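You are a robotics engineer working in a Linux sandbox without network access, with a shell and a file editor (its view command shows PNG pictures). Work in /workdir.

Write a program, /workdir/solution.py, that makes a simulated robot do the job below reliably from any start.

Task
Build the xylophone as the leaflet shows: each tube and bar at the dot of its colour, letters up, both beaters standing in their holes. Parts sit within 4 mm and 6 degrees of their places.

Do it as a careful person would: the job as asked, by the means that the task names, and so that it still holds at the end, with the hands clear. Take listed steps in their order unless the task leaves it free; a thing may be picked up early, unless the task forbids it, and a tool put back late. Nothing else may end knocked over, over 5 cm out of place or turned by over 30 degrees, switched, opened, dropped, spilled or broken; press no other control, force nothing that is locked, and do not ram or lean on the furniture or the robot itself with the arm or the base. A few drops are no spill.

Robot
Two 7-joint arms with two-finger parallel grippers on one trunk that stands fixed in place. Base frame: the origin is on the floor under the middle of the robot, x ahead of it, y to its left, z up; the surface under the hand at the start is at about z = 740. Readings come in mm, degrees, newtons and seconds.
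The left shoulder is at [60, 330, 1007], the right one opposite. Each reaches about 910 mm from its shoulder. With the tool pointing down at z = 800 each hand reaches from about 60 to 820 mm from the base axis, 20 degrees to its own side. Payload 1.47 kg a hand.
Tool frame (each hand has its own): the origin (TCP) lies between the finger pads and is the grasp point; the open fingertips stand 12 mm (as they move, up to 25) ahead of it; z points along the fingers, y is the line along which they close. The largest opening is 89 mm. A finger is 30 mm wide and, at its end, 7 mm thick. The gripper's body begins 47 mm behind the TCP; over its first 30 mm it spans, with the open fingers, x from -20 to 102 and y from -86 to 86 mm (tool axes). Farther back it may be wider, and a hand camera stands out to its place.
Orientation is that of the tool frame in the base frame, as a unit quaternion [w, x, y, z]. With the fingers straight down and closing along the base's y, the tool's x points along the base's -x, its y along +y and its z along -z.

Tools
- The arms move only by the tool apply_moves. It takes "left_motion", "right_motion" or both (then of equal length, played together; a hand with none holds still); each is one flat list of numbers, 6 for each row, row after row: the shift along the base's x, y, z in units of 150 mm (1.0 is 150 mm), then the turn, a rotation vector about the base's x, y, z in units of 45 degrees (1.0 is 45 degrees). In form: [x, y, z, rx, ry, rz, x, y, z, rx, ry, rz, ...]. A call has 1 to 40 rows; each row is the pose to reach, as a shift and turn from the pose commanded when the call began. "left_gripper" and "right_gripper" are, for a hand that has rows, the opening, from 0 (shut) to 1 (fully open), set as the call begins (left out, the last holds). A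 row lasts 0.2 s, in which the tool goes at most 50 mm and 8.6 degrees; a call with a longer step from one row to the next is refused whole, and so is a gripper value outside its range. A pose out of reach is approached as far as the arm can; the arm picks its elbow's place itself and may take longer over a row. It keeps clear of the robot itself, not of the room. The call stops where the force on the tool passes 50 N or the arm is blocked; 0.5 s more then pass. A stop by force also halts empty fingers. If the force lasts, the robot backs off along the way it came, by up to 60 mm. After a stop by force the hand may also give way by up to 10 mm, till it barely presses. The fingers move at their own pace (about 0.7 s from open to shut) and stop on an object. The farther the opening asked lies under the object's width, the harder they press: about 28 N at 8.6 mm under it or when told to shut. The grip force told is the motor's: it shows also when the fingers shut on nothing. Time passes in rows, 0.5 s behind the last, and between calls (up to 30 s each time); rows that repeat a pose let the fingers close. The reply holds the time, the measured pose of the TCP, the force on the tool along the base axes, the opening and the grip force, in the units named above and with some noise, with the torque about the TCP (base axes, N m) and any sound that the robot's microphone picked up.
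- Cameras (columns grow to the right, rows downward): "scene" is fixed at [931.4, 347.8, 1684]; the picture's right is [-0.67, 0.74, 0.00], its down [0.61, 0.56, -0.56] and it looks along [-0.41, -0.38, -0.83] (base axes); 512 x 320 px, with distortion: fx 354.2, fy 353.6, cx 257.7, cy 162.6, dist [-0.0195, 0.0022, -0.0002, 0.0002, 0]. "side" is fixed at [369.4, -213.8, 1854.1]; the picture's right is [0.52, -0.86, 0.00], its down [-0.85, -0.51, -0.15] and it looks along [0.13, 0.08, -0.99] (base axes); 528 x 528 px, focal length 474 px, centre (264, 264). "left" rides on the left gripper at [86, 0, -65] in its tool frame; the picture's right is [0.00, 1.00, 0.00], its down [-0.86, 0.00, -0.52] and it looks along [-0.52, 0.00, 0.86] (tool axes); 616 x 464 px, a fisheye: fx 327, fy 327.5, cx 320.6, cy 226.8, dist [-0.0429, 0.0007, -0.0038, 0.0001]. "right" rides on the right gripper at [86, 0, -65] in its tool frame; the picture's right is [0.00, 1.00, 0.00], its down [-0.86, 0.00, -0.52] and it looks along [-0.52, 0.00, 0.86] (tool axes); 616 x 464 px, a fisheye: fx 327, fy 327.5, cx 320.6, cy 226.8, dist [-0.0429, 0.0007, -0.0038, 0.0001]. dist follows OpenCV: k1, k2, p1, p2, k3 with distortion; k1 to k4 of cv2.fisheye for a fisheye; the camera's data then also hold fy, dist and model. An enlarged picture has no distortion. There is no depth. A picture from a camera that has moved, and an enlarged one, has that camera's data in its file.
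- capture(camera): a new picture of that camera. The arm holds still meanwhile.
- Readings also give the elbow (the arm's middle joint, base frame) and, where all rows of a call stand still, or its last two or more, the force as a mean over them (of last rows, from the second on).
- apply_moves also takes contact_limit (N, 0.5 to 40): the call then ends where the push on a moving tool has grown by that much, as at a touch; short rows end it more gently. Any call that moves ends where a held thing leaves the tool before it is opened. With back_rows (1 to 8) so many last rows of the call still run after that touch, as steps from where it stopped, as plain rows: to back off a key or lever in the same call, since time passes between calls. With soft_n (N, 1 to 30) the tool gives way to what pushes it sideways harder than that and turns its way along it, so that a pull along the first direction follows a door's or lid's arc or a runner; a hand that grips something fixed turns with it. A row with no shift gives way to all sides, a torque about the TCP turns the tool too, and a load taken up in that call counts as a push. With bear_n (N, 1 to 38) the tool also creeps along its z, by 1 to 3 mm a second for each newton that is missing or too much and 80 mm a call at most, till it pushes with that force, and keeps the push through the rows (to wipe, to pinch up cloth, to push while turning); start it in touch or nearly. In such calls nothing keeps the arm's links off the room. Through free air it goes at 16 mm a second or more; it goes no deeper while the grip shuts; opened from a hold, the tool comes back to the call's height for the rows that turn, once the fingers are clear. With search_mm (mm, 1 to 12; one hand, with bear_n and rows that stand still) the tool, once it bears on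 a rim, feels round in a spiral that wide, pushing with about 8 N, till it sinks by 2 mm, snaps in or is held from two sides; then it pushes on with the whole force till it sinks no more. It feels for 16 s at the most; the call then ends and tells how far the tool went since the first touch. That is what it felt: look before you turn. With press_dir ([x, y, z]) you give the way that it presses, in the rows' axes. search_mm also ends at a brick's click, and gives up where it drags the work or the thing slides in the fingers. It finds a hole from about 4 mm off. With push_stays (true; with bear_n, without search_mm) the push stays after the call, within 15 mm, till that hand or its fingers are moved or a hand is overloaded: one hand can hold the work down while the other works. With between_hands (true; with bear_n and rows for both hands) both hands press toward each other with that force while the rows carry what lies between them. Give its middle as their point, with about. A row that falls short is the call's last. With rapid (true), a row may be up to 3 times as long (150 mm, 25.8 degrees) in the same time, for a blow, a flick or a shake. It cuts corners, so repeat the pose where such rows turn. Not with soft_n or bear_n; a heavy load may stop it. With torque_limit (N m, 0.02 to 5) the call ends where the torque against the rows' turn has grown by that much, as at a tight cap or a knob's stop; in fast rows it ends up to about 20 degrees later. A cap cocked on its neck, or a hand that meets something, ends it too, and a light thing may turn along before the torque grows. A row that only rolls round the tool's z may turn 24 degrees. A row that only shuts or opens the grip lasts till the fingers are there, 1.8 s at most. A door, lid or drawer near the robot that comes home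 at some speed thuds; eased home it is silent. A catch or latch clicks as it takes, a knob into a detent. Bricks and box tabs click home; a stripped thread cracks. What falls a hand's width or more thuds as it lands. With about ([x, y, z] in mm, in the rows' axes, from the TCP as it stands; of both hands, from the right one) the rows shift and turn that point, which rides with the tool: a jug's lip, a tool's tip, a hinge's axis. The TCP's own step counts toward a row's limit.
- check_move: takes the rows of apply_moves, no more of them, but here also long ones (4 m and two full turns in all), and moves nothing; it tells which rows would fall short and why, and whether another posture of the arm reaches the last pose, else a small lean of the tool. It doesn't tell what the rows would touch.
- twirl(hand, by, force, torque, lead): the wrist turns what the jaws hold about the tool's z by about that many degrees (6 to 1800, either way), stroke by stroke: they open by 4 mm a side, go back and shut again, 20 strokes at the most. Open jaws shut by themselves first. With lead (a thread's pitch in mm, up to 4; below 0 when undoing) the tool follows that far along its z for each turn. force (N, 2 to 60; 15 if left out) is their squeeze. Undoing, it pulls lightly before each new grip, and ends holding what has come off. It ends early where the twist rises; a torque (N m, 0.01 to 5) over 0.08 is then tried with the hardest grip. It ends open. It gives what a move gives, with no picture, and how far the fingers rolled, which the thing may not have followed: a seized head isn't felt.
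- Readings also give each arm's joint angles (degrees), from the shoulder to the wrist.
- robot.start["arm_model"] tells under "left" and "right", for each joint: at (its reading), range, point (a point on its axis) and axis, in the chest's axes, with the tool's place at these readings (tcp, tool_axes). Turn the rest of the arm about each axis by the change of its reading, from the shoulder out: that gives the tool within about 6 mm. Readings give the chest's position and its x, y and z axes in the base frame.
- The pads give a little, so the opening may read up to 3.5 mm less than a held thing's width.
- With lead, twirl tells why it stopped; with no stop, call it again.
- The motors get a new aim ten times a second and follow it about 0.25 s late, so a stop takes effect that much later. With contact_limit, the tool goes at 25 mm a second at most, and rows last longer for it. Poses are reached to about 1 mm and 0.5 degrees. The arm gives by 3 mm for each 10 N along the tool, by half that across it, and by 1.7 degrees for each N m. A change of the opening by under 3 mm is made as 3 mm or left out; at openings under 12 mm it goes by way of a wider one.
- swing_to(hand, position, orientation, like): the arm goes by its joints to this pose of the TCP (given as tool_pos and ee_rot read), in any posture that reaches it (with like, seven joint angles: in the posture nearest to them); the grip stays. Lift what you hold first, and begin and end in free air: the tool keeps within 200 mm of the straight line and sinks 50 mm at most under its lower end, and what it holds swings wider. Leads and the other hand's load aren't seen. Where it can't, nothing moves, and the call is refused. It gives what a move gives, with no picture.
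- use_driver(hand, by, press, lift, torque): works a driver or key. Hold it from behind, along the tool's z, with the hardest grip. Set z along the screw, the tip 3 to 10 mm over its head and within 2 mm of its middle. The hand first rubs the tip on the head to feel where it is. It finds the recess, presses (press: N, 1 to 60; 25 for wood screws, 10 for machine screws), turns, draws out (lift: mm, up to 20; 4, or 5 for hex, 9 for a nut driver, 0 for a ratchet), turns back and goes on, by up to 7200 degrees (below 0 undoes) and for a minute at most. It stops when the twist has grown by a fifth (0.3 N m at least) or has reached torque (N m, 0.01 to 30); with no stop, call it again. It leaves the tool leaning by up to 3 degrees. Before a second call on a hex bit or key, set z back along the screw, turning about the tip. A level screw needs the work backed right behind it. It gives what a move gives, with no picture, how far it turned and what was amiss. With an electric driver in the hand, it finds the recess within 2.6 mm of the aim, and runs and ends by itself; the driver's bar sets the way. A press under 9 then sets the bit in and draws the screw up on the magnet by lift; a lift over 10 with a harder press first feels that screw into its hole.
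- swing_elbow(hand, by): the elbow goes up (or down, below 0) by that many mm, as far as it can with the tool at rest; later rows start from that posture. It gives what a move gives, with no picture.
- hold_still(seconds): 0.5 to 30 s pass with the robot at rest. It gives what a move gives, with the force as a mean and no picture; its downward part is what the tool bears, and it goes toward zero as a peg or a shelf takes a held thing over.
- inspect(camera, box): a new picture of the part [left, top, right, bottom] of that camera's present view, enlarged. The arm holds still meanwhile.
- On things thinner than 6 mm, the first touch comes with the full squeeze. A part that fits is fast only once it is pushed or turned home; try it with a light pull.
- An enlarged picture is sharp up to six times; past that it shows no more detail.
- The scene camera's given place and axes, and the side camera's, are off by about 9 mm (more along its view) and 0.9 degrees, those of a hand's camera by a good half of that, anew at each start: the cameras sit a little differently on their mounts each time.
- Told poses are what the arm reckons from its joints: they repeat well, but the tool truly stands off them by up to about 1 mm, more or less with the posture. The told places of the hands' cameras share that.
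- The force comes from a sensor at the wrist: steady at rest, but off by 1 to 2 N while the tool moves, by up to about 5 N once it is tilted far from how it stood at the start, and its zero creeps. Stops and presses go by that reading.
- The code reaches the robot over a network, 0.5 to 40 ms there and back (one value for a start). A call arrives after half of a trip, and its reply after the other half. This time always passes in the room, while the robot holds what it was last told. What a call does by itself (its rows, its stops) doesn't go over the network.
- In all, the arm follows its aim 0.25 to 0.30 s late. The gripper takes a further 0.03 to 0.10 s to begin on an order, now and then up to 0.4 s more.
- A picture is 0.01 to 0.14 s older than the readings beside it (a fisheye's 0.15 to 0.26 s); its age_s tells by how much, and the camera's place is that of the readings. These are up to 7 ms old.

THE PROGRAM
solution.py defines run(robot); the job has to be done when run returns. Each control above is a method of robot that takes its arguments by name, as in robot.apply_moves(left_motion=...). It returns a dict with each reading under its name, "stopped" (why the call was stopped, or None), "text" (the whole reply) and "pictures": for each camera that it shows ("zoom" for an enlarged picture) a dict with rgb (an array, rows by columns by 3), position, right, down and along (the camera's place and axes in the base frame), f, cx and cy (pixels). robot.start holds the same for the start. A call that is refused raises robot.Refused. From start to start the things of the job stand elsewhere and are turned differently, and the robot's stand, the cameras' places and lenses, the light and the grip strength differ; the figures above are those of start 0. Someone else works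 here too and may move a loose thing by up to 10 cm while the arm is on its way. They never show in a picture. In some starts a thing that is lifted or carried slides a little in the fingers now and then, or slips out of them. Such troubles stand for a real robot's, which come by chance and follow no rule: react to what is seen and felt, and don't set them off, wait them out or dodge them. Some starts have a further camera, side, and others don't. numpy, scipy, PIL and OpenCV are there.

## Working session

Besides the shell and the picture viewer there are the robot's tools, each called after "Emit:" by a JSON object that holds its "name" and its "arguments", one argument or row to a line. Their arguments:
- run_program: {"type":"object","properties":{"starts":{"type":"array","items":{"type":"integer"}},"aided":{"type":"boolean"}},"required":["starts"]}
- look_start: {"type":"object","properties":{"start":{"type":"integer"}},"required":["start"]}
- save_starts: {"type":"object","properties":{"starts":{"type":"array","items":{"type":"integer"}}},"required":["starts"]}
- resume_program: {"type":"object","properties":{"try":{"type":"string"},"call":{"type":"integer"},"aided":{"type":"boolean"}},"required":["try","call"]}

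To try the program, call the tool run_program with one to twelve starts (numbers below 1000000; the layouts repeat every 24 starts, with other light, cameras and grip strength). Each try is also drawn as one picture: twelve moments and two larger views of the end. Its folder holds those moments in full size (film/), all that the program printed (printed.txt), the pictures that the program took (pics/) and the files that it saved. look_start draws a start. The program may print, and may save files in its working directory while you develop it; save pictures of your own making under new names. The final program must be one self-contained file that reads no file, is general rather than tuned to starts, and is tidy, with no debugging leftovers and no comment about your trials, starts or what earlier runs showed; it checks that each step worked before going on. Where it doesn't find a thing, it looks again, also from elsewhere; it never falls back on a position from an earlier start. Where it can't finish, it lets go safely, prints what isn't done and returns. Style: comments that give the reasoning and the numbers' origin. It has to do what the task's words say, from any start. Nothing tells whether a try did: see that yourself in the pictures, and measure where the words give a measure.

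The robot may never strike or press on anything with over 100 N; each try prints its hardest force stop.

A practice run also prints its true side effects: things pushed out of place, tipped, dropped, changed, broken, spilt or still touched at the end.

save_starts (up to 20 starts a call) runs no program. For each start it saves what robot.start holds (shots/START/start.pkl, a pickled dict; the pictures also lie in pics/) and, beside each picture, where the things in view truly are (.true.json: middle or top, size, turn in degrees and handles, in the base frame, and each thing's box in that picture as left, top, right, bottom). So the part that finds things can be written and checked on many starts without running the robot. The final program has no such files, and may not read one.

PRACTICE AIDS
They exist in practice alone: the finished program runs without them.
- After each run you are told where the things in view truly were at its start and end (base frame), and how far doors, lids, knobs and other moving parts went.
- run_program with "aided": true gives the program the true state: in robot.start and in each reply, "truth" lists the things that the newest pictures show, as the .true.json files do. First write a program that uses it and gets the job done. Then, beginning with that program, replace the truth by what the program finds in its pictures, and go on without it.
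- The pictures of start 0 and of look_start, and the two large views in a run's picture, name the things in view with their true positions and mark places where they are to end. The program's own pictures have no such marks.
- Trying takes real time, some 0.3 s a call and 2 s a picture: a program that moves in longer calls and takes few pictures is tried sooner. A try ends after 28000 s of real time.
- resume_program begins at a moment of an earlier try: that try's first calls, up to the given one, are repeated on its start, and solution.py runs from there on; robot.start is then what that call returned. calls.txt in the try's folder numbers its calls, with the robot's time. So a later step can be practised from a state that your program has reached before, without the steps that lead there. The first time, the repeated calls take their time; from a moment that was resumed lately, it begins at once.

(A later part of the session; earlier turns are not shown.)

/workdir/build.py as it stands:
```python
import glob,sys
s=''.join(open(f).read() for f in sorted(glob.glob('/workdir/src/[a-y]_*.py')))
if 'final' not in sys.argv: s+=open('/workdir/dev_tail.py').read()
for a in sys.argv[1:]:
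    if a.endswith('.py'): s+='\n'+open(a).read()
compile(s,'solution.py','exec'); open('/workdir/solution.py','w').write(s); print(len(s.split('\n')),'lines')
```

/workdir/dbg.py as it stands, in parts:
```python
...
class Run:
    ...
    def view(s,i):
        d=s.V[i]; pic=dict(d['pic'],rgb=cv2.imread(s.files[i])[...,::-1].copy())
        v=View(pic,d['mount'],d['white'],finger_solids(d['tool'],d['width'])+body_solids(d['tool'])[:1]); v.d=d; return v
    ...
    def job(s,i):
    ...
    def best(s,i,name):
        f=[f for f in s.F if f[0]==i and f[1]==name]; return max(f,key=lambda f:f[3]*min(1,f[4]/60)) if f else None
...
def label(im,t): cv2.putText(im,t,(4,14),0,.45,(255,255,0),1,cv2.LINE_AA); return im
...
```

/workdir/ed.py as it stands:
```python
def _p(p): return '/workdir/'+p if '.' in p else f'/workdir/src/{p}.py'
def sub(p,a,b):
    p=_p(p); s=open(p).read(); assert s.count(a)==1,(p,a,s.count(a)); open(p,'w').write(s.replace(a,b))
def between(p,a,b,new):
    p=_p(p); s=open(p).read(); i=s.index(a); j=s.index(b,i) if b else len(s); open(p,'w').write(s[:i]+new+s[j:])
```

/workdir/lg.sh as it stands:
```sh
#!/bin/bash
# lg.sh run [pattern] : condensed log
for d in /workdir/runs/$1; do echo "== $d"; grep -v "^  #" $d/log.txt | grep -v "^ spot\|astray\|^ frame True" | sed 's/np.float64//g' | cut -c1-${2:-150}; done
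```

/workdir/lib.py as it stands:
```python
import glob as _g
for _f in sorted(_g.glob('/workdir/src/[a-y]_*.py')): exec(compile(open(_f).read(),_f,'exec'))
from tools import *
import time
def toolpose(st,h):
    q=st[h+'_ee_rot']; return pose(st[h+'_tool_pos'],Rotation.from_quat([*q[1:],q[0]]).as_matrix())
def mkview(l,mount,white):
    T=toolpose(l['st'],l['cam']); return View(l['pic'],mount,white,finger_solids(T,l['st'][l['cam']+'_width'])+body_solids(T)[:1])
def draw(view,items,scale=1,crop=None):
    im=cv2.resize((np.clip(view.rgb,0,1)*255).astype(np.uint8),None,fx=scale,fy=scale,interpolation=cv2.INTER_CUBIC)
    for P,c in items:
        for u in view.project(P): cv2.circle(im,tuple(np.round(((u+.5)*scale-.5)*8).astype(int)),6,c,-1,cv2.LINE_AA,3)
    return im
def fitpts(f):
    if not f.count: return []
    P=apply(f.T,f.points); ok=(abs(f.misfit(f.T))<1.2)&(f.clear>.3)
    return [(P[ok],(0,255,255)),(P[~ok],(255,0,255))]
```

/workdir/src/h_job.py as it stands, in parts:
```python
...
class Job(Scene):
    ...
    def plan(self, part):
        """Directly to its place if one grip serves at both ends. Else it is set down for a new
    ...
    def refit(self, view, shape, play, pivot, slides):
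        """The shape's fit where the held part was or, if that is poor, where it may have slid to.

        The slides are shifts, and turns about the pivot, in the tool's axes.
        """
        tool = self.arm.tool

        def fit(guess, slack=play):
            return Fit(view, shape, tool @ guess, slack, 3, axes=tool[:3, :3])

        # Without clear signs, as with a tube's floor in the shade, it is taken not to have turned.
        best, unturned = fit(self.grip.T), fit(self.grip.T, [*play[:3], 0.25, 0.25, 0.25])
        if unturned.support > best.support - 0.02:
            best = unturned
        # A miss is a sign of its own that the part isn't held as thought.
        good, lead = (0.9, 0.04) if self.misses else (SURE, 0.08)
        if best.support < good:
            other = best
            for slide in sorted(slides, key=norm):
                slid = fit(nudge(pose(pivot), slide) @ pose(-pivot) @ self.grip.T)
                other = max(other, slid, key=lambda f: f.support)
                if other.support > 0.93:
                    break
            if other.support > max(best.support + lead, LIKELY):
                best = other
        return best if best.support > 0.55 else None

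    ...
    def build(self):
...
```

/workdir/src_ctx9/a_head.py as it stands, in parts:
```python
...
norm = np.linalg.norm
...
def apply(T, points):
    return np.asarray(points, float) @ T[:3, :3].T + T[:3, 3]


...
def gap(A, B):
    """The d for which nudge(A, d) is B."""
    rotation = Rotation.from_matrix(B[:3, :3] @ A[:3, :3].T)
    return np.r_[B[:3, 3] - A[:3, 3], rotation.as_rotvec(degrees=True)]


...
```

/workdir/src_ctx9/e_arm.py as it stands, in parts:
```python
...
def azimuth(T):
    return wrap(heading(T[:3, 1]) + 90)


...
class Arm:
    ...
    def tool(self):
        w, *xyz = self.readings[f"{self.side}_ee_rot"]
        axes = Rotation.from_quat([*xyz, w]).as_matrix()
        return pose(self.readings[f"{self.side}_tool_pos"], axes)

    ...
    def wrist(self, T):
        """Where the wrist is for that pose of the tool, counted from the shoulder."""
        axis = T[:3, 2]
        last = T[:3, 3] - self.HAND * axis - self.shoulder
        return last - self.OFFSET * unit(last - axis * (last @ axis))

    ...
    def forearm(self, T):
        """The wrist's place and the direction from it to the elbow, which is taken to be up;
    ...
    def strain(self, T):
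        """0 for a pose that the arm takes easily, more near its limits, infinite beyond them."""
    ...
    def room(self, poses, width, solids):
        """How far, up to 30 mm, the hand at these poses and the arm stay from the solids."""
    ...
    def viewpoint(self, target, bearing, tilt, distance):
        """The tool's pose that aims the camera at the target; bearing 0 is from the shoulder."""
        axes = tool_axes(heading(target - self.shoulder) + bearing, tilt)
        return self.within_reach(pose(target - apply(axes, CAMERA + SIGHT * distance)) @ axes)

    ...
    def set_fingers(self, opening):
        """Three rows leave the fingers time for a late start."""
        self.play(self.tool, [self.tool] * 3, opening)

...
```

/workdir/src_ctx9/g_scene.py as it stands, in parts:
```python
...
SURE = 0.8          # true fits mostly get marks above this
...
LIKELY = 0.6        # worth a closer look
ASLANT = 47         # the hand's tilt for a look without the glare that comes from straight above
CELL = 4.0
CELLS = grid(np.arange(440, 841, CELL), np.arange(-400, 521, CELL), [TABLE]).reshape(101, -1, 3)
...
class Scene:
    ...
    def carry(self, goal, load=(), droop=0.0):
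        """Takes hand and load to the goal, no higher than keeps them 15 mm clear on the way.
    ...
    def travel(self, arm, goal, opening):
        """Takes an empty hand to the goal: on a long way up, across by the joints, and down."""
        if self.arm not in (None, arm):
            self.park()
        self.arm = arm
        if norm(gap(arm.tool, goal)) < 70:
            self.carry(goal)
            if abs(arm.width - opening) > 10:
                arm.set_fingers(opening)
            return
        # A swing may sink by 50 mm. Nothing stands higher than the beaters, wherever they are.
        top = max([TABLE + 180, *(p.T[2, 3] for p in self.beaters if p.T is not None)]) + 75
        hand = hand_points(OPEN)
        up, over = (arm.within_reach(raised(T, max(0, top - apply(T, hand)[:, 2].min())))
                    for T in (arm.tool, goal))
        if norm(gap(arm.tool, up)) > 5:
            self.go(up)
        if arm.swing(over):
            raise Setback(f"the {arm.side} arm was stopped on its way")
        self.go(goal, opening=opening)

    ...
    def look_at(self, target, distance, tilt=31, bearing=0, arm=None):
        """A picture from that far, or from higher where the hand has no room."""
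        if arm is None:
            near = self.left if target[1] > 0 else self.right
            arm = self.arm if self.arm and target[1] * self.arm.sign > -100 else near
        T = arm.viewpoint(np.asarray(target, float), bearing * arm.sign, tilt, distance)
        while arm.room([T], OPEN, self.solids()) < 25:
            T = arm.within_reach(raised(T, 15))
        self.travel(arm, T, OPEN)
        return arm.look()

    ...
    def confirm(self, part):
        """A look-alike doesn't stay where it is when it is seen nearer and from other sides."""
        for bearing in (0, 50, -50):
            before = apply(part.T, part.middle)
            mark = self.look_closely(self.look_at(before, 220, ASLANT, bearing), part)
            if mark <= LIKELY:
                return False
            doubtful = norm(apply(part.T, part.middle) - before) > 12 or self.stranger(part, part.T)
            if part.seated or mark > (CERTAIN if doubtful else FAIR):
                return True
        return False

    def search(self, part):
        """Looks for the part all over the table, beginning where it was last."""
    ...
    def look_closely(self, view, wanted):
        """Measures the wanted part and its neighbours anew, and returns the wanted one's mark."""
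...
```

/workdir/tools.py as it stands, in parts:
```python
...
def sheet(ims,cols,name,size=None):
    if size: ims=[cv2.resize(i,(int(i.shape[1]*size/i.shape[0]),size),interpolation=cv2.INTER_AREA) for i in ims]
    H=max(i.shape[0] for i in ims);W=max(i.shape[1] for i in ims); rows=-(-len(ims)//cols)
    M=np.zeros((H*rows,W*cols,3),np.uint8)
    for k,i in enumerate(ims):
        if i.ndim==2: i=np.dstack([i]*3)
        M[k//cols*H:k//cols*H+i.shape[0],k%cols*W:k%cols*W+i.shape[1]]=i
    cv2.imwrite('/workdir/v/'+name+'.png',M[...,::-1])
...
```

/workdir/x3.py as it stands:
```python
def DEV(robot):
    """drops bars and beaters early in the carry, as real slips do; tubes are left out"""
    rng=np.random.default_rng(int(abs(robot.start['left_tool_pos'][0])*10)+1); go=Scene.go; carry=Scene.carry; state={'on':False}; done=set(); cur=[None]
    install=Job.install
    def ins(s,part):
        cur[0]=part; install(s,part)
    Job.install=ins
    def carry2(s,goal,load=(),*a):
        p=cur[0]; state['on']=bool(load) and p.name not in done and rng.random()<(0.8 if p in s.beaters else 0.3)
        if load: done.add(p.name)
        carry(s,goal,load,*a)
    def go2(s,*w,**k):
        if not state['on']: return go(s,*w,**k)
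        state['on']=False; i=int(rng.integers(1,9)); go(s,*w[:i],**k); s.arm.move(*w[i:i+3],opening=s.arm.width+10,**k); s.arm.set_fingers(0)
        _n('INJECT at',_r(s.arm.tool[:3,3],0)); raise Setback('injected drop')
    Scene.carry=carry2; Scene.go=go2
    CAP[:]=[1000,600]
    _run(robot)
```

```bash
cd /workdir; ./lg.sh 025_start122 150 | sed -n '/INSTALL red tube/,/INSTALL orange tube/p'; sed -n '/INSTALL red tube/,/INSTALL orange tube/p' runs/025_start122/log.txt | grep -B1 "peck" | grep "#" | cut -c1-150
```

```text
INSTALL red tube call 64 cpu 58
 close v17 1.0 [699 326 830] 
 PICK 2.2 l az-60 tilt33 lean0 open 49 direct
 grip v18 0.84/116 best0.98 [-0.7 0.7 -0.4 0 0.1 0] 
 grip v19 0.77/115 best0.87 [-0.2 -0.1 0 -4.9 -1.2 -3.2] 
 grip v20 0.83/84 best0.83 [0 0 0 0 0 0] 
 peck MISS az-104 tilt34 lean-6
 grip v21 0.83/84 best0.86 [0.5 -0.1 0 0 0 0] 
 grip v22 0.86/84 best0.87 [-0.4 0.1 0.3 0 0 0] 
 peck MISS az-104 tilt34 lean-6
 grip v23 0.86/85 best0.87 [-0.1 0 0 0 0 0] 
 grip v24 0.83/84 best0.86 [-0.1 -0.1 0.1 0 0 0] 
 peck MISS az-104 tilt34 lean-6
 grip v25 0.87/84 best0.87 [-0.3 -0.2 -0.3 0 0 0] 
 grip v26 0.82/84 best0.87 [0 0 0 0 0 0] 
 peck MISS az-104 tilt34 lean-6
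 grip v27 0.81/84 best0.88 [0.6 -0.2 -0.5 0 0 0] 
 grip v28 0.87/82 best0.87 [-0.3 0.5 0.1 0 0 0] 
 peck MISS az-104 tilt34 lean-6
 grip v29 0.85/84 best0.86 [0.1 -0.3 0 0 0 0] 
 grip v30 0.87/84 best0.89 [-0.1 -0.1 0.1 0 0 0] 
 peck MISS az-104 tilt34 lean-6
 grip v31 0.86/84 best0.87 [0.2 0.1 -0.1 0 0 0] 
 grip v32 0.88/82 best0.90 [0 -0.3 0.2 0 0 0] 
 peck MISS az-104 tilt34 lean-6
 grip v33 0.85/82 best0.90 [0.6 0.1 -0.5 2.6 1.3 1.7] 
 grip v34 0.90/82 best0.90 [-0.1 0.5 -0.1 0 0 0] 
 peck MISS az-103 tilt33 lean-3
SETBACK #138 it doesn't go in
 grip v35 0.93/86 best0.93 [0.5 -0.4 0.2 0 0 0] 
 let go [672 148 826] tilt 0
 close v37 1.0 [674 151 826] 
 PICK 2.1 l az-75 tilt33 lean-0 open 49 direct
SETBACK #156 the left arm was stopped: stopped in row 5 (left hand): the held thing left the tool
 SPOT v39 red tube 0.8 [672 151 826] 
 close v40 0.79 [672 151 826] 
 close v41 1.0 [672 151 826] 
 PICK 2.1 l az-75 tilt33 lean0 open 49 direct
 grip v42 1.00/78 best1.00 [0 0.6 0.9 0 0 0] 
 grip v43 0.99/78 best0.99 [-0.1 0.1 -0.4 0 0 0] 
 peck in az-89 tilt33 lean-0
 let go [522 -62 856] tilt 0
 CHECK v44 red tube 1.0 [0.4 -0.2 -0.1 0.4 0 0] 
INSTALL orange tube call 189 cpu 326
  #81 l apply n11 {'contact_limit': 5} [523.0, -55.0, 935.1] F [-0.3, 0.4, 0.3] w 32.8 q [1, 20, 33, 107, 29, 42, -94] t 183.9 stopped in row 8 (left 
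  #89 l apply n10 {'contact_limit': 5} [521.6, -54.2, 934.7] F [-0.2, 0.3, 0.3] w 32.8 q [1, 20, 33, 108, 29, 42, -93] t 220.2 stopped in row 7 (left 
  #97 l apply n10 {'contact_limit': 5} [522.1, -56.1, 935.2] F [-0.2, 0.5, 0.8] w 32.8 q [1, 20, 34, 107, 28, 42, -93] t 255.2 stopped in row 8 (left 
  #105 l apply n10 {'contact_limit': 5} [522.6, -54.3, 934.8] F [-0.1, 0.3, 0.7] w 32.8 q [0, 20, 34, 107, 29, 42, -94] t 288.8 stopped in row 8 (left
  #113 l apply n10 {'contact_limit': 5} [521.8, -55.6, 934.9] F [0.0, 0.4, 0.7] w 32.8 q [0, 20, 34, 107, 29, 42, -93] t 322.0 stopped in row 7 (left 
  #121 l apply n10 {'contact_limit': 5} [521.7, -54.9, 935.0] F [0.1, 0.9, 0.5] w 32.8 q [0, 20, 34, 107, 28, 42, -93] t 356.7 stopped in row 8 (left 
  #129 l apply n11 {'contact_limit': 5} [522.8, -53.4, 934.7] F [0.0, 0.4, 0.7] w 32.8 q [0, 20, 34, 107, 29, 42, -94] t 390.3 stopped in row 9 (left 
  #137 l apply n11 {'contact_limit': 5} [524.1, -54.0, 935.1] F [0.0, 0.5, 0.5] w 32.8 q [1, 22, 33, 104, 25, 46, -89] t 424.0 stopped in row 8 (left 
  #184 l apply n11 {'contact_limit': 5} [522.2, -54.1, 928.3] F [-0.5, 0.3, 0.0] w 31.9 q [8, 18, 26, 110, 31, 38, -78] t 573.8 
```

```bash
cd /workdir; export OMP_NUM_THREADS=1; grep -c "was blocked" runs/0[12][0-9]_*/log.txt | grep -v ":0"; cat > t45.py <<'E'
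import glob,re,sys
for f in sorted(glob.glob(f'runs/{sys.argv[1]}_*/log.txt')):
    out=[]
    for l in open(f):
        m=re.search(r'#(\d+) (\w) (\w+) .* q \[(.*?)\]',l)
        if m:
            q=[int(x) for x in m.group(4).split(',')]
            if q[5]<8 and abs(q[4])<100: out.append(f'#{m.group(1)}:{q[5]}')
    if out: print(f[5:-8],len(out),out[:12])
E
python3 t45.py '02[245]'; python3 dbg.py 025_start122 18:red_tube 19:red_tube 20:red_tube 22:red_tube 28:red_tube 34:red_tube 35:red_tube 42:red_tube
```

```text
runs/015_start6/log.txt:6
runs/025_start130/log.txt:2
022_start103 6 ['#254:5', '#257:4', '#258:2', '#259:3', '#260:4', '#261:6']
024_start107 1 ['#284:5']
024_start115 3 ['#80:6', '#84:-24', '#86:0']
024_start118 2 ['#207:7', '#208:7']
024_start119 8 ['#378:0', '#379:-4', '#381:0', '#398:0', '#399:-3', '#401:1', '#402:7', '#405:5']
025_start122 1 ['#164:4']
025_start129 4 ['#219:2', '#222:4', '#223:-25', '#225:0']
025_start130 7 ['#117:1', '#118:-16', '#120:-5', '#121:-5', '#122:2', '#181:7', '#183:7']
```

View /workdir/v/a.png

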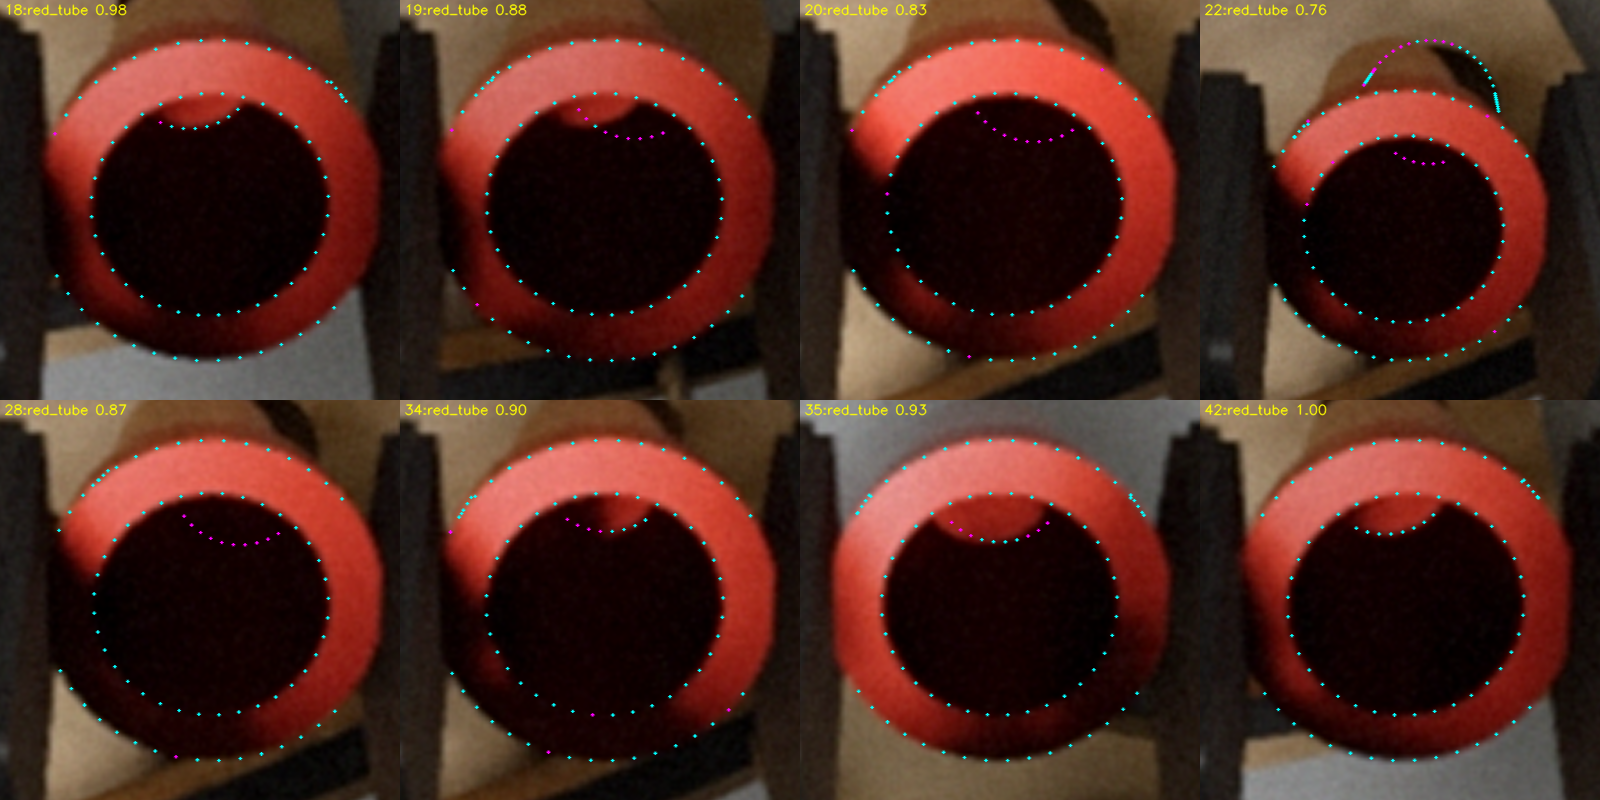

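```bash
cd /workdir; cat > t46.py <<'E'
import glob,re,sys,numpy as np
for f in sorted(glob.glob('runs/02[1-5]_*/log.txt')):
    L=[l for l in open(f) if not l.startswith(('  #','   TEXT',' frame'))]; part=''; prev=None
    for i,l in enumerate(L):
        if l.startswith('INSTALL'): part=' '.join(l.split()[1:3])
        if l.startswith((' PICK',' peck')): prev=None
        m=re.match(r' grip v(\d+) (\S+)/\d+ best(\S+) \[(.*?)\]',l)
        if m:
            d=np.array([float(x) for x in m.group(4).split()]); a,b=float(m.group(2)),float(m.group(3))
            if prev and np.linalg.norm(d)>3:
                nx=next((x for x in L[i:] if x.startswith((' peck','SETBACK',' let go'))),'')
                print(f[5:-8],part,'v'+m.group(1),'prev',prev,'unslid',a,'best',b,d.tolist(),nx.strip()[:22])
            prev=b
E
python3 t46.py
```

```text
021_start29 green tube v79 prev 0.99 unslid 0.86 best 0.86 [0.8, -0.3, 0.3, 0.1, -3.1, 0.1] peck MISS az-103 tilt3
024_start111 red bar v43 prev 0.94 unslid 0.98 best 0.98 [-1.5, -0.8, 2.1, -1.8, 1.7, -0.6] peck in az65 tilt29 le
024_start111 purple bar v63 prev 1.0 unslid 0.92 best 0.93 [-0.9, -0.3, 3.4, 0.0, -0.1, 0.0] peck in az64 tilt16 le
024_start115 red bar v50 prev 0.92 unslid 0.96 best 0.96 [-1.4, -0.1, 3.2, 0.7, -0.7, 0.5] peck in az77 tilt30 le
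025_start121 green bar v55 prev 0.92 unslid 0.92 best 0.92 [-0.3, 0.0, -0.2, -3.1, 0.4, -1.7] peck in az107 tilt30 l
025_start122 red tube v19 prev 0.98 unslid 0.77 best 0.87 [-0.2, -0.1, 0.0, -4.9, -1.2, -3.2] peck MISS az-104 tilt3
025_start124 beater 2 v80 prev 1.0 unslid 0.67 best 0.96 [-0.4, 0.1, -3.6, 0.0, 0.0, 0.0] peck in az-29 tilt15 l
```

```bash
cd /workdir; export OMP_NUM_THREADS=1; ls runs/025_start130/film; sed -n 118,123p runs/025_start130/calls.txt | cut -c1-400; cat > t47.py <<'E'
from dbg import *
r=Run('025_start130'); J=r.job(28); p=J.tubes[2]; p.T=r.V[29]['parts'][2][0]
pl=J.plan(p); a=pl.arm
print(pl.cost,pl.drag,pl.tool[:3,3].round(),azimuth(pl.tool),np.degrees(np.arctan2(pl.tool[2,0],-pl.tool[2,2])),a.forearm(pl.tool)[2:],a.strain(pl.tool))
for i in (27,28,29,30,31): T=r.V[i]['tool']; print(i,T[:3,3].round(),round(azimuth(T)),np.round(a.forearm(T)[2:]),a.strain(T))
sheet([label(draw(r.view(i),[]),str(i)) for i in (28,29,30)],3,'a')
E
python3 t47.py
```

```text
00_0s.png
01_43s.png
02_69s.png
03_128s.png
04_163s.png
05_267s.png
06_342s.png
07_501s.png
08_638s.png
09_892s.png
10_1051s.png
11_1201s.png
118 231.1 s apply_moves
119 231.1 s capture
120 238.8 s apply_moves
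121 240.0 s apply_moves
122 241.3 s apply_moves
123 242.7 s apply_moves
19.05448274568196 [-15.77067478  12.29982996   0.        ] [687. 167. 800.] -45.45130252781931 50.00000000000001 (np.float64(-16.48444838376762), np.float64(28.148428658405898)) 2.5756189397100178
27 [530. 258. 989.] -8 [-5. -0.] 8.0
28 [644. 174. 905.] -15 [-17.   0.] 8.0
29 [ 619.  -13. 1018.] -32 [31.  0.] 0.348903581699584
30 [686. 168. 860.] -45 [-11.  28.] 1.8039518636779344
31 [676. 164. 961.] -15 [22. -0.] 1.8352272603461373
```

View /workdir/v/a.png

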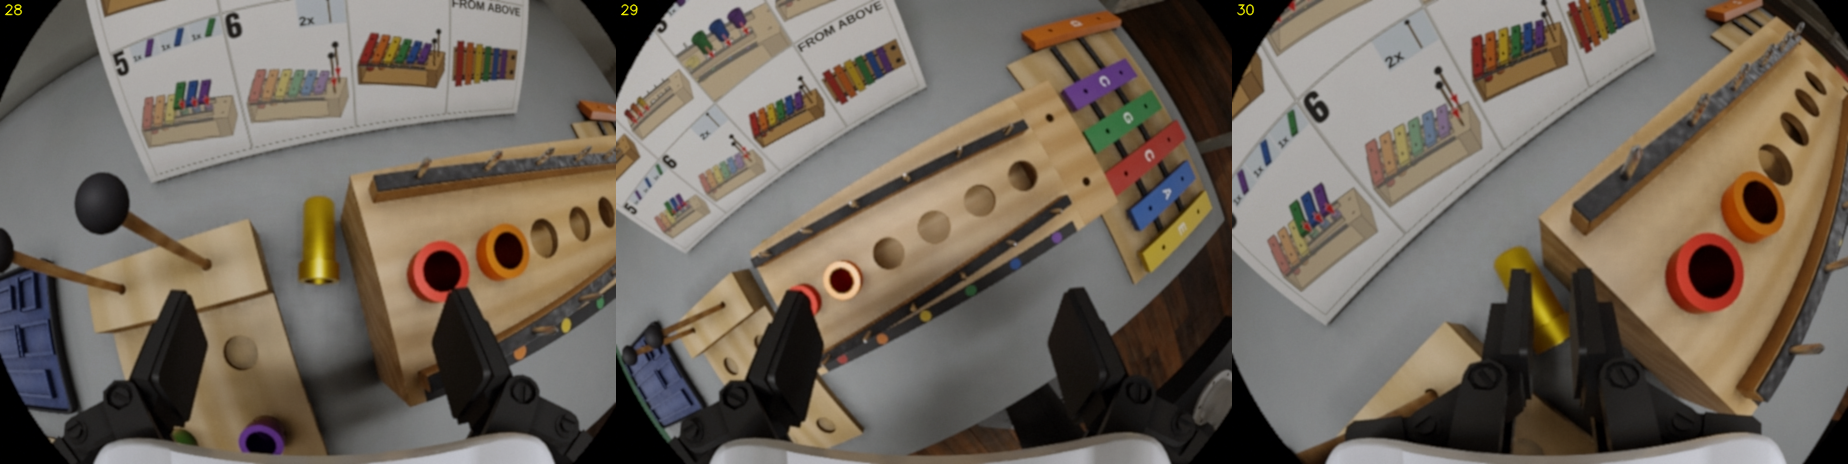

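```bash
cd /workdir; export OMP_NUM_THREADS=1; python3 - <<'E'
from ed import *
sub('g_scene','''        if norm(gap(arm.tool, goal)) < 70:
            self.carry(goal)
            if abs(arm.width - opening) > 10:
                arm.set_fingers(opening)
            return
''','''        if arm.width > opening + 10:        # the goal may have no room for wider fingers
            arm.set_fingers(opening)
        if norm(gap(arm.tool, goal)) < 70:
            self.carry(goal)
            if arm.width < opening - 10:
                arm.set_fingers(opening)
            return
''')
sub('g_scene','''ASLANT = 47         # the hand's tilt for a look without the glare that comes from straight above
''','''ASLANT = (47, 15)   # the hand's tilts for a look without the glare that comes from straight above
''')
sub('g_scene','''        """A picture from that far, or from higher where the hand has no room."""
''','''        """A picture from that far, or from higher where the hand has no room. Of several tilts,
        the first is taken that doesn't strain the wrist."""
''')
sub('g_scene','''        T = arm.viewpoint(np.asarray(target, float), bearing * arm.sign, tilt, distance)
''','''        T = min((arm.viewpoint(np.asarray(target, float), bearing * arm.sign, t, distance)
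                 for t in np.ravel(tilt)), key=lambda T: arm.strain(T) > 3)
''')
sub('h_job','''        # A miss is a sign of its own that the part isn't held as thought.
        good, lead = (0.9, 0.04) if self.misses else (SURE, 0.08)
''','''        # A clear fit before is not given up lightly; a miss tells that it isn't held as thought.
        lead = 0.15 if self.trust > 0.9 else 0.08
        good, lead = (0.9, 0.04) if self.misses else (SURE, lead)
''')
E
python3 build.py; cat > t48.py <<'E'
from dbg import *
r=Run('025_start130'); J=r.job(28)
for a in (J.left,):
  for d in (370,220):
    for b in (0,50,-50):
      print(d,b)
      for x in (450,550,650,750,820):
        print('  ',x,[ '/'.join('%.0f'%min(99,a.strain(a.viewpoint(np.array([x,y,750.]),b,t,d))) for t in (47,31,15)) for y in (-100,0,150,300,450)])
E
python3 t48.py
```

```text
2180 lines
370 0
   450 ['8/1/0', '8/1/0', '99/0/0', '99/0/0', '99/0/0']
   550 ['8/1/0', '8/1/0', '8/1/0', '99/1/0', '8/1/0']
   650 ['8/0/2', '8/0/1', '8/1/0', '8/1/0', '8/1/0']
   750 ['8/0/2', '8/0/2', '8/0/2', '8/0/2', '8/0/2']
   820 ['6/2/2', '8/1/2', '8/0/2', '8/0/2', '8/0/2']
370 50
   450 ['0/0/0', '0/0/0', '1/0/0', '1/0/0', '1/0/0']
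   550 ['0/0/1', '0/0/0', '0/0/0', '1/0/0', '1/0/0']
   650 ['0/0/2', '0/0/2', '0/0/0', '0/0/0', '0/0/0']
   750 ['1/2/2', '0/2/2', '0/0/2', '0/0/2', '0/0/2']
   820 ['2/2/2', '1/2/2', '0/2/2', '0/1/2', '0/2/2']
370 -50
   450 ['0/0/0', '0/0/0', '1/0/0', '1/0/0', '1/0/0']
   550 ['0/0/1', '0/0/0', '0/0/0', '1/0/0', '1/0/0']
   650 ['0/0/2', '0/0/2', '0/0/0', '0/0/0', '0/0/0']
   750 ['1/2/2', '0/2/2', '0/0/2', '0/0/2', '0/0/2']
   820 ['2/2/2', '1/2/2', '0/2/2', '0/1/2', '0/2/2']
220 0
   450 ['8/8/0', '8/8/1', '99/8/1', '99/99/1', '99/99/1']
   550 ['8/7/0', '8/8/0', '8/8/1', '8/8/1', '8/8/1']
   650 ['8/4/0', '8/6/0', '8/8/0', '8/8/0', '8/8/0']
   750 ['8/1/2', '8/3/1', '8/5/0', '8/6/0', '8/5/0']
   820 ['8/2/2', '8/1/2', '8/2/2', '8/3/1', '8/3/1']
220 50
   450 ['0/0/0', '0/0/0', '1/0/0', '1/0/0', '1/0/0']
   550 ['0/0/0', '0/0/0', '0/0/0', '0/0/0', '0/0/0']
   650 ['0/0/1', '0/0/0', '0/0/0', '0/0/0', '0/0/0']
   750 ['1/2/2', '0/0/2', '0/0/0', '0/0/0', '0/0/0']
   820 ['2/2/2', '1/2/2', '0/1/2', '0/0/2', '0/0/2']
220 -50
   450 ['0/0/0', '0/0/0', '1/0/0', '1/0/0', '1/0/0']
   550 ['0/0/0', '0/0/0', '0/0/0', '0/0/0', '0/0/0']
   650 ['0/0/1', '0/0/0', '0/0/0', '0/0/0', '0/0/0']
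   750 ['1/2/2', '0/0/2', '0/0/0', '0/0/0', '0/0/0']
   820 ['2/2/2', '1/2/2', '0/1/2', '0/0/2', '0/0/2']
```

```bash
cd /workdir; export OMP_NUM_THREADS=1; python3 - <<'E'
from ed import *
sub('g_scene','''ASLANT = (47, 15)   # the hand's tilts for a look without the glare that comes from straight above
''','''ASLANT = 47         # the hand's tilt for a look without the glare that comes from straight above
''')
sub('g_scene','''        """A picture from that far, or from higher where the hand has no room. Of several tilts,
        the first is taken that doesn't strain the wrist."""
''','''        """A picture from that far; from higher where the hand has no room, and from more to the
        side where the wrist would be straight."""
''')
sub('g_scene','''        T = min((arm.viewpoint(np.asarray(target, float), bearing * arm.sign, t, distance)
                 for t in np.ravel(tilt)), key=lambda T: arm.strain(T) > 3)
''','''        T = min((arm.viewpoint(np.asarray(target, float), side * arm.sign, tilt, distance)
                 for side in (bearing, bearing + 40)), key=lambda T: arm.strain(T) > 3)
''')
sub('g_scene','''        for bearing in (0, 50, -50):
            before = apply(part.T, part.middle)
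            mark = self.look_closely(self.look_at(before, 220, ASLANT, bearing), part)
''','''        for tilt, bearing in ((ASLANT, -45), (ASLANT, 45), (15, 0)):
            before = apply(part.T, part.middle)
            mark = self.look_closely(self.look_at(before, 220, tilt, bearing), part)
''')
E
python3 build.py; cat > t48.py <<'E'
from dbg import *
r=Run('025_start130'); J=r.job(28)
a=J.left
for d,t,b,z in ((370,47,0,740),(370,31,0,740),(200,31,0,760),(220,47,-45,760),(220,15,0,760),(280,31,0,838),(260,31,0,838),(260,52,-40,838),(230,20,0,870),(300,31,0,740)):
    print(d,t,b,[' '.join('/'.join('%.0f'%min(99,a.strain(a.viewpoint(np.array([x,y,z*1.]),bb,t,d))) for bb in (b,b+40)) for y in (-100,150,400)) for x in (450,600,750)])
E
python3 t48.py
```

```text
2180 lines
370 47 0 ['8/0 99/0 99/1', '8/0 8/0 8/0', '8/0 8/0 8/0']
370 31 0 ['1/0 0/0 0/0', '0/0 1/0 1/0', '0/2 0/0 0/0']
200 31 0 ['8/1 8/1 99/1', '6/0 8/1 8/1', '1/1 5/0 6/0']
220 47 -45 ['0/8 0/99 0/99', '0/8 0/8 0/8', '0/8 0/8 0/8']
220 15 0 ['0/0 1/0 1/0', '0/0 0/0 0/0', '2/2 0/0 0/0']
280 31 0 ['1/0 0/0 0/0', '0/0 1/0 1/0', '0/2 0/0 0/0']
260 31 0 ['2/0 1/0 0/0', '1/0 2/0 2/0', '0/2 0/0 1/0']
260 52 -40 ['0/8 0/99 1/99', '0/8 0/8 0/8', '0/8 0/8 0/8']
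230 20 0 ['0/0 0/0 0/0', '0/0 0/0 0/0', '2/2 0/0 0/0']
300 31 0 ['4/0 3/0 2/0', '2/0 4/0 5/0', '0/2 2/0 2/0']
```

```bash
cd /workdir; python3 build.py x3.py
```

```text
2199 lines
```

Emit:
{"name": "run_program", "arguments": {
  "starts": [0,5,10,14,17,21],
  "aided": true
}}

```text
start 0: the program ran to its end; ended at 1577 s after 787 calls; force stops 0; side effects: none; picture: runs/026_start0/film.png
truly, at the start (base frame, mm): xylophone frame middle [599.0, -98.0, 810.0], turned 172.0 degrees; red resonator middle [635.0, 275.0, 788.0], turned -90.0 degrees; red bar middle [564.0, -357.0, 760.0], turned 176.0 degrees; orange resonator middle [513.0, 97.0, 778.0], turned 161.0 degrees; orange bar middle [745.0, -377.0, 760.0], turned -180.0 degrees; yellow resonator middle [635.0, 195.0, 779.0], turned -90.0 degrees; yellow bar middle [455.0, -379.0, 760.0], turned -180.0 degrees; green resonator middle [588.0, 329.0, 769.0], turned -123.0 degrees; green bar middle [629.0, -378.0, 760.0], turned -180.0 degrees; blue resonator middle [495.0, 275.0, 771.0], turned -90.0 degrees; blue bar middle [513.0, -379.0, 760.0], turned -180.0 degrees; purple resonator middle [647.0, 112.0, 761.0], turned -58.0 degrees; purple bar middle [687.0, -377.0, 760.0], turned -180.0 degrees; xylophone beater middle [707.0, 276.0, 838.0], turned -90.0 degrees; xylophone beater middle [705.0, 195.0, 838.0], turned -90.0 degrees; tube board middle [595.0, 235.0, 762.0], turned -90.0 degrees
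truly, at the end (base frame, mm): xylophone frame middle [599.0, -98.0, 810.0], turned 172.0 degrees; red resonator middle [736.0, -115.0, 809.0], turned 127.0 degrees; red bar middle [735.0, -116.0, 865.0], turned 172.0 degrees; orange resonator middle [690.0, -111.0, 814.0], turned -7.0 degrees; orange bar middle [689.0, -109.0, 865.0], turned 173.0 degrees; yellow resonator middle [645.0, -104.0, 818.0], turned -128.0 degrees; yellow bar middle [644.0, -104.0, 865.0], turned 172.0 degrees; green resonator middle [599.0, -97.0, 823.0], turned 178.0 degrees; green bar middle [598.0, -98.0, 865.0], turned 173.0 degrees; blue resonator middle [554.0, -91.0, 826.0], turned 51.0 degrees; blue bar middle [554.0, -91.0, 865.0], turned 173.0 degrees; purple resonator middle [509.0, -85.0, 830.0], turned -79.0 degrees; purple bar middle [507.0, -84.0, 865.0], turned 172.0 degrees; xylophone beater middle [449.0, -114.0, 883.0], turned -136.0 degrees; xylophone beater middle [458.0, -43.0, 883.0], turned -62.0 degrees; recorder middle joint middle [464.0, 506.0, 760.0], turned -92.0 degrees
red tube: injected drop
orange tube: injected drop
blue tube: the left arm was stopped: stopped in row 8 (left hand): the held thing left the tool
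green bar: injected drop
blue bar: injected drop
beater 1: injected drop
beater 2: injected drop
The xylophone is built.

start 5: the program ran to its end; ended at 995 s after 535 calls; force stops 0; side effects: none; picture: runs/026_start5/film.png
truly, at the start (base frame, mm): xylophone frame middle [601.0, -8.0, 810.0], turned 1.0 degrees; red resonator middle [652.0, 374.0, 788.0], turned -89.0 degrees; red bar middle [581.0, -280.0, 760.0], turned 180.0 degrees; orange resonator middle [513.0, 291.0, 783.0], turned -89.0 degrees; orange bar middle [773.0, -230.0, 758.0], turned -4.0 degrees; yellow resonator middle [663.0, 172.0, 774.0], turned -172.0 degrees; yellow bar middle [465.0, -280.0, 760.0], turned 180.0 degrees; green resonator middle [640.0, 427.0, 769.0], turned -133.0 degrees; green bar middle [639.0, -280.0, 760.0], turned 180.0 degrees; blue resonator middle [489.0, 425.0, 766.0], turned -108.0 degrees; blue bar middle [523.0, -280.0, 760.0], turned 180.0 degrees; purple resonator middle [580.0, 195.0, 761.0], turned -116.0 degrees; purple bar middle [697.0, -280.0, 760.0], turned 180.0 degrees; xylophone beater middle [723.0, 377.0, 838.0], turned -89.0 degrees; xylophone beater middle [723.0, 295.0, 838.0], turned -89.0 degrees; recorder middle joint middle [467.0, 605.0, 760.0], turned -90.0 degrees
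truly, at the end (base frame, mm): xylophone frame middle [601.0, -8.0, 810.0], turned 1.0 degrees; red resonator middle [463.0, -12.0, 809.0], turned -127.0 degrees; red bar middle [462.0, -11.0, 865.0], turned -178.0 degrees; orange resonator middle [509.0, -11.0, 814.0], turned -117.0 degrees; orange bar middle [509.0, -11.0, 865.0], turned 2.0 degrees; yellow resonator middle [555.0, -10.0, 818.0], turned 157.0 degrees; yellow bar middle [555.0, -10.0, 865.0], turned -178.0 degrees; green resonator middle [600.0, -9.0, 823.0], turned -178.0 degrees; green bar middle [600.0, -9.0, 865.0], turned -179.0 degrees; blue resonator middle [647.0, -8.0, 826.0], turned -151.0 degrees; blue bar middle [647.0, -7.0, 865.0], turned -178.0 degrees; purple resonator middle [693.0, -6.0, 830.0], turned -98.0 degrees; purple bar middle [693.0, -6.0, 865.0], turned -178.0 degrees; xylophone beater middle [749.0, 31.0, 883.0], turned 57.0 degrees; xylophone beater middle [746.0, -39.0, 883.0], turned -73.0 degrees; recorder foot joint middle [530.0, 530.0, 762.0], turned -90.0 degrees
red tube: injected drop
red bar: injected drop
green bar: injected drop
beater 1: injected drop
beater 2: injected drop
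The xylophone is built.

start 10: the program ran to its end; ended at 867 s after 206 calls; force stops 0; side effects: none; picture: runs/026_start10/film.png
truly, at the start (base frame, mm): xylophone frame middle [653.0, -35.0, 810.0], turned -92.0 degrees; red resonator middle [639.0, 320.0, 788.0], turned -88.0 degrees; red bar middle [581.0, -330.0, 760.0], turned 180.0 degrees; orange resonator middle [486.0, 145.0, 778.0], turned -64.0 degrees; orange bar middle [789.0, -363.0, 753.0], turned -5.0 degrees; yellow resonator middle [642.0, 240.0, 779.0], turned -88.0 degrees; yellow bar middle [465.0, -330.0, 760.0], turned 180.0 degrees; green resonator middle [569.0, 318.0, 774.0], turned -88.0 degrees; green bar middle [639.0, -330.0, 760.0], turned 180.0 degrees; blue resonator middle [588.0, 375.0, 766.0], turned -8.0 degrees; blue bar middle [523.0, -330.0, 760.0], turned 180.0 degrees; purple resonator middle [572.0, 238.0, 766.0], turned -88.0 degrees; purple bar middle [697.0, -330.0, 760.0], turned 180.0 degrees; xylophone beater middle [711.0, 324.0, 838.0], turned -88.0 degrees; xylophone beater middle [711.0, 242.0, 838.0], turned -88.0 degrees; bar board middle [610.0, -330.0, 746.0], turned -90.0 degrees
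truly, at the end (base frame, mm): xylophone frame middle [653.0, -35.0, 810.0], turned -92.0 degrees; red resonator middle [658.0, 104.0, 809.0], turned -105.0 degrees; red bar middle [581.0, -330.0, 760.0], turned 180.0 degrees; orange resonator middle [599.0, 89.0, 768.0], turned -106.0 degrees; orange bar middle [789.0, -363.0, 753.0], turned -5.0 degrees; yellow resonator middle [642.0, 240.0, 779.0], turned -88.0 degrees; yellow bar middle [465.0, -330.0, 760.0], turned 180.0 degrees; green resonator middle [569.0, 318.0, 774.0], turned -88.0 degrees; green bar middle [639.0, -330.0, 760.0], turned 180.0 degrees; blue resonator middle [588.0, 375.0, 766.0], turned -8.0 degrees; blue bar middle [523.0, -330.0, 760.0], turned 180.0 degrees; purple resonator middle [572.0, 238.0, 766.0], turned -88.0 degrees; purple bar middle [697.0, -330.0, 760.0], turned 180.0 degrees; xylophone beater middle [711.0, 324.0, 838.0], turned -88.0 degrees; xylophone beater middle [711.0, 242.0, 837.0], turned -88.0 degrees; tube board middle [600.0, 279.0, 762.0], turned -88.0 degrees
orange tube: injected drop
swing
    return self.call("swing_to", hand=self.side, position=T[:3, 3].tolist(),
           ~~~~~~~~~^^^^^^^^^^^^^^^^^^^^^^^^^^^^^^^^^^^^^^^^^^^^^^^^^^^^^^^^
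                     orientation=[w, x, y, z], like=[float(joint) for joint in like])
                     ^^^^^^^^^^^^^^^^^^^^^^^^^^^^^^^^^^^^^^^^^^^^^^^^^^^^^^^^^^^^^^^^
  File "solution.py", line 2111, in g
    if after: after(self,r,*a,**k)
              ~~~~~^^^^^^^^^^^^^^^
  File "solution.py", line 2117, in _call
    if _calls[0]>CAP[0] or _time.process_time()>CAP[1]: raise RuntimeError('development cap')
                                                        ^^^^^^^^^^^^^^^^^^^^^^^^^^^^^^^^^^^^^
RuntimeError: development cap

start 14: the program ran to its end; ended at 2037 s after 922 calls; force stops 0; side effects: none; picture: runs/026_start14/film.png
truly, at the start (base frame, mm): xylophone frame middle [660.0, 38.0, 810.0], turned -7.0 degrees; red resonator middle [734.0, 480.0, 783.0], turned 96.0 degrees; red bar middle [631.0, -230.0, 760.0], turned 180.0 degrees; orange resonator middle [684.0, 344.0, 783.0], turned -165.0 degrees; orange bar middle [814.0, -158.0, 756.0], turned -174.0 degrees; yellow resonator middle [691.0, 222.0, 774.0], turned -75.0 degrees; yellow bar middle [515.0, -230.0, 760.0], turned 180.0 degrees; green resonator middle [615.0, 425.0, 774.0], turned -90.0 degrees; green bar middle [689.0, -230.0, 760.0], turned 180.0 degrees; blue resonator middle [495.0, 453.0, 766.0], turned 130.0 degrees; blue bar middle [573.0, -230.0, 760.0], turned 180.0 degrees; purple resonator middle [564.0, 230.0, 761.0], turned -21.0 degrees; purple bar middle [747.0, -230.0, 760.0], turned 180.0 degrees; xylophone beater middle [757.0, 427.0, 838.0], turned -90.0 degrees; xylophone beater middle [755.0, 345.0, 837.0], turned -90.0 degrees
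truly, at the end (base frame, mm): xylophone frame middle [660.0, 38.0, 810.0], turned -7.0 degrees; red resonator middle [523.0, 53.0, 809.0], turned 58.0 degrees; red bar middle [523.0, 54.0, 865.0], turned 174.0 degrees; orange resonator middle [568.0, 49.0, 814.0], turned -81.0 degrees; orange bar middle [569.0, 49.0, 865.0], turned -7.0 degrees; yellow resonator middle [615.0, 44.0, 818.0], turned 153.0 degrees; yellow bar middle [615.0, 43.0, 865.0], turned 173.0 degrees; green resonator middle [660.0, 38.0, 823.0], turned -141.0 degrees; green bar middle [660.0, 38.0, 865.0], turned 173.0 degrees; blue resonator middle [705.0, 33.0, 826.0], turned -156.0 degrees; blue bar middle [705.0, 31.0, 865.0], turned 172.0 degrees; purple resonator middle [751.0, 27.0, 830.0], turned -69.0 degrees; purple bar middle [751.0, 27.0, 865.0], turned 174.0 degrees; xylophone beater middle [880.0, -33.0, 748.0], turned 20.0 degrees; xylophone beater middle [808.0, 57.0, 883.0], turned 69.0 degrees
yellow tube: injected drop
purple tube: injected drop
orange bar: the fingers shut to 0 mm, not 32
orange bar: it isn't seen well in the fingers
beater 1: injected drop
beater 1: it can't be put there as it is held
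beater 1: the arm doesn't reach there
beater 1: it can't be put there as it is held
beater 2: injected drop
beater 2: it doesn't go in
beater 2: the arm doesn't reach there
^
  File "solution.py", line 1383, in go
    stopped = self.arm.move(*waypoints, **options)
  File "solution.py", line 1173, in move
    stopped = self.play(path[i], path[i + 1:i + 23], **options)
  File "solution.py", line 1163, in play
    return self.call("apply_moves", **options)
           ~~~~~~~~~^^^^^^^^^^^^^^^^^^^^^^^^^^
  File "solution.py", line 2111, in g
    if after: after(self,r,*a,**k)
              ~~~~~^^^^^^^^^^^^^^^
  File "solution.py", line 2117, in _call
    if _calls[0]>CAP[0] or _time.process_time()>CAP[1]: raise RuntimeError('development cap')
                                                        ^^^^^^^^^^^^^^^^^^^^^^^^^^^^^^^^^^^^^
RuntimeError: development cap

start 17: the program ran to its end; ended at 1278 s after 649 calls; force stops 0; side effects: none; picture: runs/026_start17/film.png
truly, at the start (base frame, mm): xylophone frame middle [556.0, -1.0, 810.0], turned 173.0 degrees; red resonator middle [585.0, 325.0, 788.0], turned -90.0 degrees; red bar middle [526.0, -270.0, 760.0], turned 168.0 degrees; orange resonator middle [465.0, 156.0, 778.0], turned -130.0 degrees; orange bar middle [715.0, -242.0, 757.0], turned -4.0 degrees; yellow resonator middle [558.0, 187.0, 774.0], turned -146.0 degrees; yellow bar middle [412.0, -246.0, 760.0], turned 168.0 degrees; green resonator middle [515.0, 325.0, 774.0], turned -90.0 degrees; green bar middle [583.0, -242.0, 759.0], turned 171.0 degrees; blue resonator middle [445.0, 325.0, 771.0], turned -90.0 degrees; blue bar middle [469.0, -258.0, 760.0], turned 168.0 degrees; purple resonator middle [515.0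, 245.0, 766.0], turned -90.0 degrees; purple bar middle [639.0, -293.0, 760.0], turned 168.0 degrees; xylophone beater middle [655.0, 324.0, 838.0], turned -90.0 degrees; xylophone beater middle [655.0, 245.0, 837.0], turned -90.0 degrees; bar board middle [554.0, -276.0, 746.0], turned -102.0 degrees
truly, at the end (base frame, mm): xylophone frame middle [556.0, -1.0, 810.0], turned 173.0 degrees; red resonator middle [693.0, -17.0, 809.0], turned -127.0 degrees; red bar middle [693.0, -19.0, 865.0], turned 172.0 degrees; orange resonator middle [648.0, -11.0, 814.0], turned 37.0 degrees; orange bar middle [647.0, -12.0, 865.0], turned -7.0 degrees; yellow resonator middle [601.0, -7.0, 818.0], turned -20.0 degrees; yellow bar middle [602.0, -6.0, 865.0], turned 173.0 degrees; green resonator middle [556.0, 0.0, 823.0], turned -97.0 degrees; green bar middle [556.0, -1.0, 865.0], turned 173.0 degrees; blue resonator middle [511.0, 5.0, 826.0], turned -142.0 degrees; blue bar middle [511.0, 5.0, 865.0], turned 174.0 degrees; purple resonator middle [466.0, 12.0, 830.0], turned 38.0 degrees; purple bar middle [465.0, 12.0, 865.0], turned 173.0 degrees; xylophone beater middle [414.0, 52.0, 883.0], turned -24.0 degrees; xylophone beater middle [405.0, -17.0, 882.0], turned -70.0 degrees; recorder foot joint middle [480.0, 480.0, 762.0], turned -90.0 degrees
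orange tube: injected drop
yellow tube: injected drop
yellow tube: the fingers met something on the way down
red bar: injected drop
yellow bar: injected drop
beater 1: injected drop
beater 1: the arm doesn't reach there
beater 2: injected drop
The xylophone is built.

start 21: the program ran to its end; ended at 1474 s after 680 calls; force stops 0; side effects: none; picture: runs/026_start21/film.png
truly, at the start (base frame, mm): xylophone frame middle [571.0, -19.0, 810.0], turned 75.0 degrees; red resonator middle [722.0, 380.0, 783.0], turned -41.0 degrees; red bar middle [581.0, -330.0, 760.0], turned 180.0 degrees; orange resonator middle [495.0, 245.0, 783.0], turned -90.0 degrees; orange bar middle [755.0, -330.0, 760.0], turned 180.0 degrees; yellow resonator middle [635.0, 245.0, 779.0], turned -90.0 degrees; yellow bar middle [465.0, -330.0, 760.0], turned 180.0 degrees; green resonator middle [565.0, 325.0, 774.0], turned -90.0 degrees; green bar middle [639.0, -330.0, 760.0], turned 180.0 degrees; blue resonator middle [495.0, 325.0, 771.0], turned -90.0 degrees; blue bar middle [523.0, -330.0, 760.0], turned 180.0 degrees; purple resonator middle [718.0, 188.0, 761.0], turned -5.0 degrees; purple bar middle [697.0, -330.0, 760.0], turned 180.0 degrees; xylophone beater middle [707.0, 327.0, 838.0], turned -90.0 degrees; xylophone beater middle [705.0, 244.0, 838.0], turned -90.0 degrees; recorder head joint middle [530.0, 597.0, 763.0], turned -90.0 degrees
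truly, at the end (base frame, mm): xylophone frame middle [571.0, -19.0, 810.0], turned 75.0 degrees; red resonator middle [536.0, -153.0, 809.0], turned 5.0 degrees; red bar middle [536.0, -153.0, 865.0], turned 75.0 degrees; orange resonator middle [548.0, -108.0, 814.0], turned -121.0 degrees; orange bar middle [548.0, -109.0, 865.0], turned -104.0 degrees; yellow resonator middle [558.0, -64.0, 818.0], turned 82.0 degrees; yellow bar middle [559.0, -65.0, 865.0], turned -104.0 degrees; green resonator middle [571.0, -19.0, 823.0], turned -60.0 degrees; green bar middle [571.0, -19.0, 865.0], turned -105.0 degrees; blue resonator middle [582.0, 25.0, 826.0], turned -135.0 degrees; blue bar middle [582.0, 24.0, 865.0], turned -105.0 degrees; purple resonator middle [595.0, 70.0, 830.0], turned 87.0 degrees; purple bar middle [595.0, 70.0, 865.0], turned -105.0 degrees; xylophone beater middle [576.0, 132.0, 883.0], turned -8.0 degrees; xylophone beater middle [644.0, 114.0, 883.0], turned -90.0 degrees; recorder foot joint middle [530.0, 480.0, 762.0], turned -90.0 degrees
orange tube: injected drop
yellow tube: injected drop
green tube: injected drop
blue tube: injected drop
red bar: injected drop
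blue bar: injected drop
beater 1: injected drop
beater 1: the fingers met something on the way down
The xylophone is built.
```

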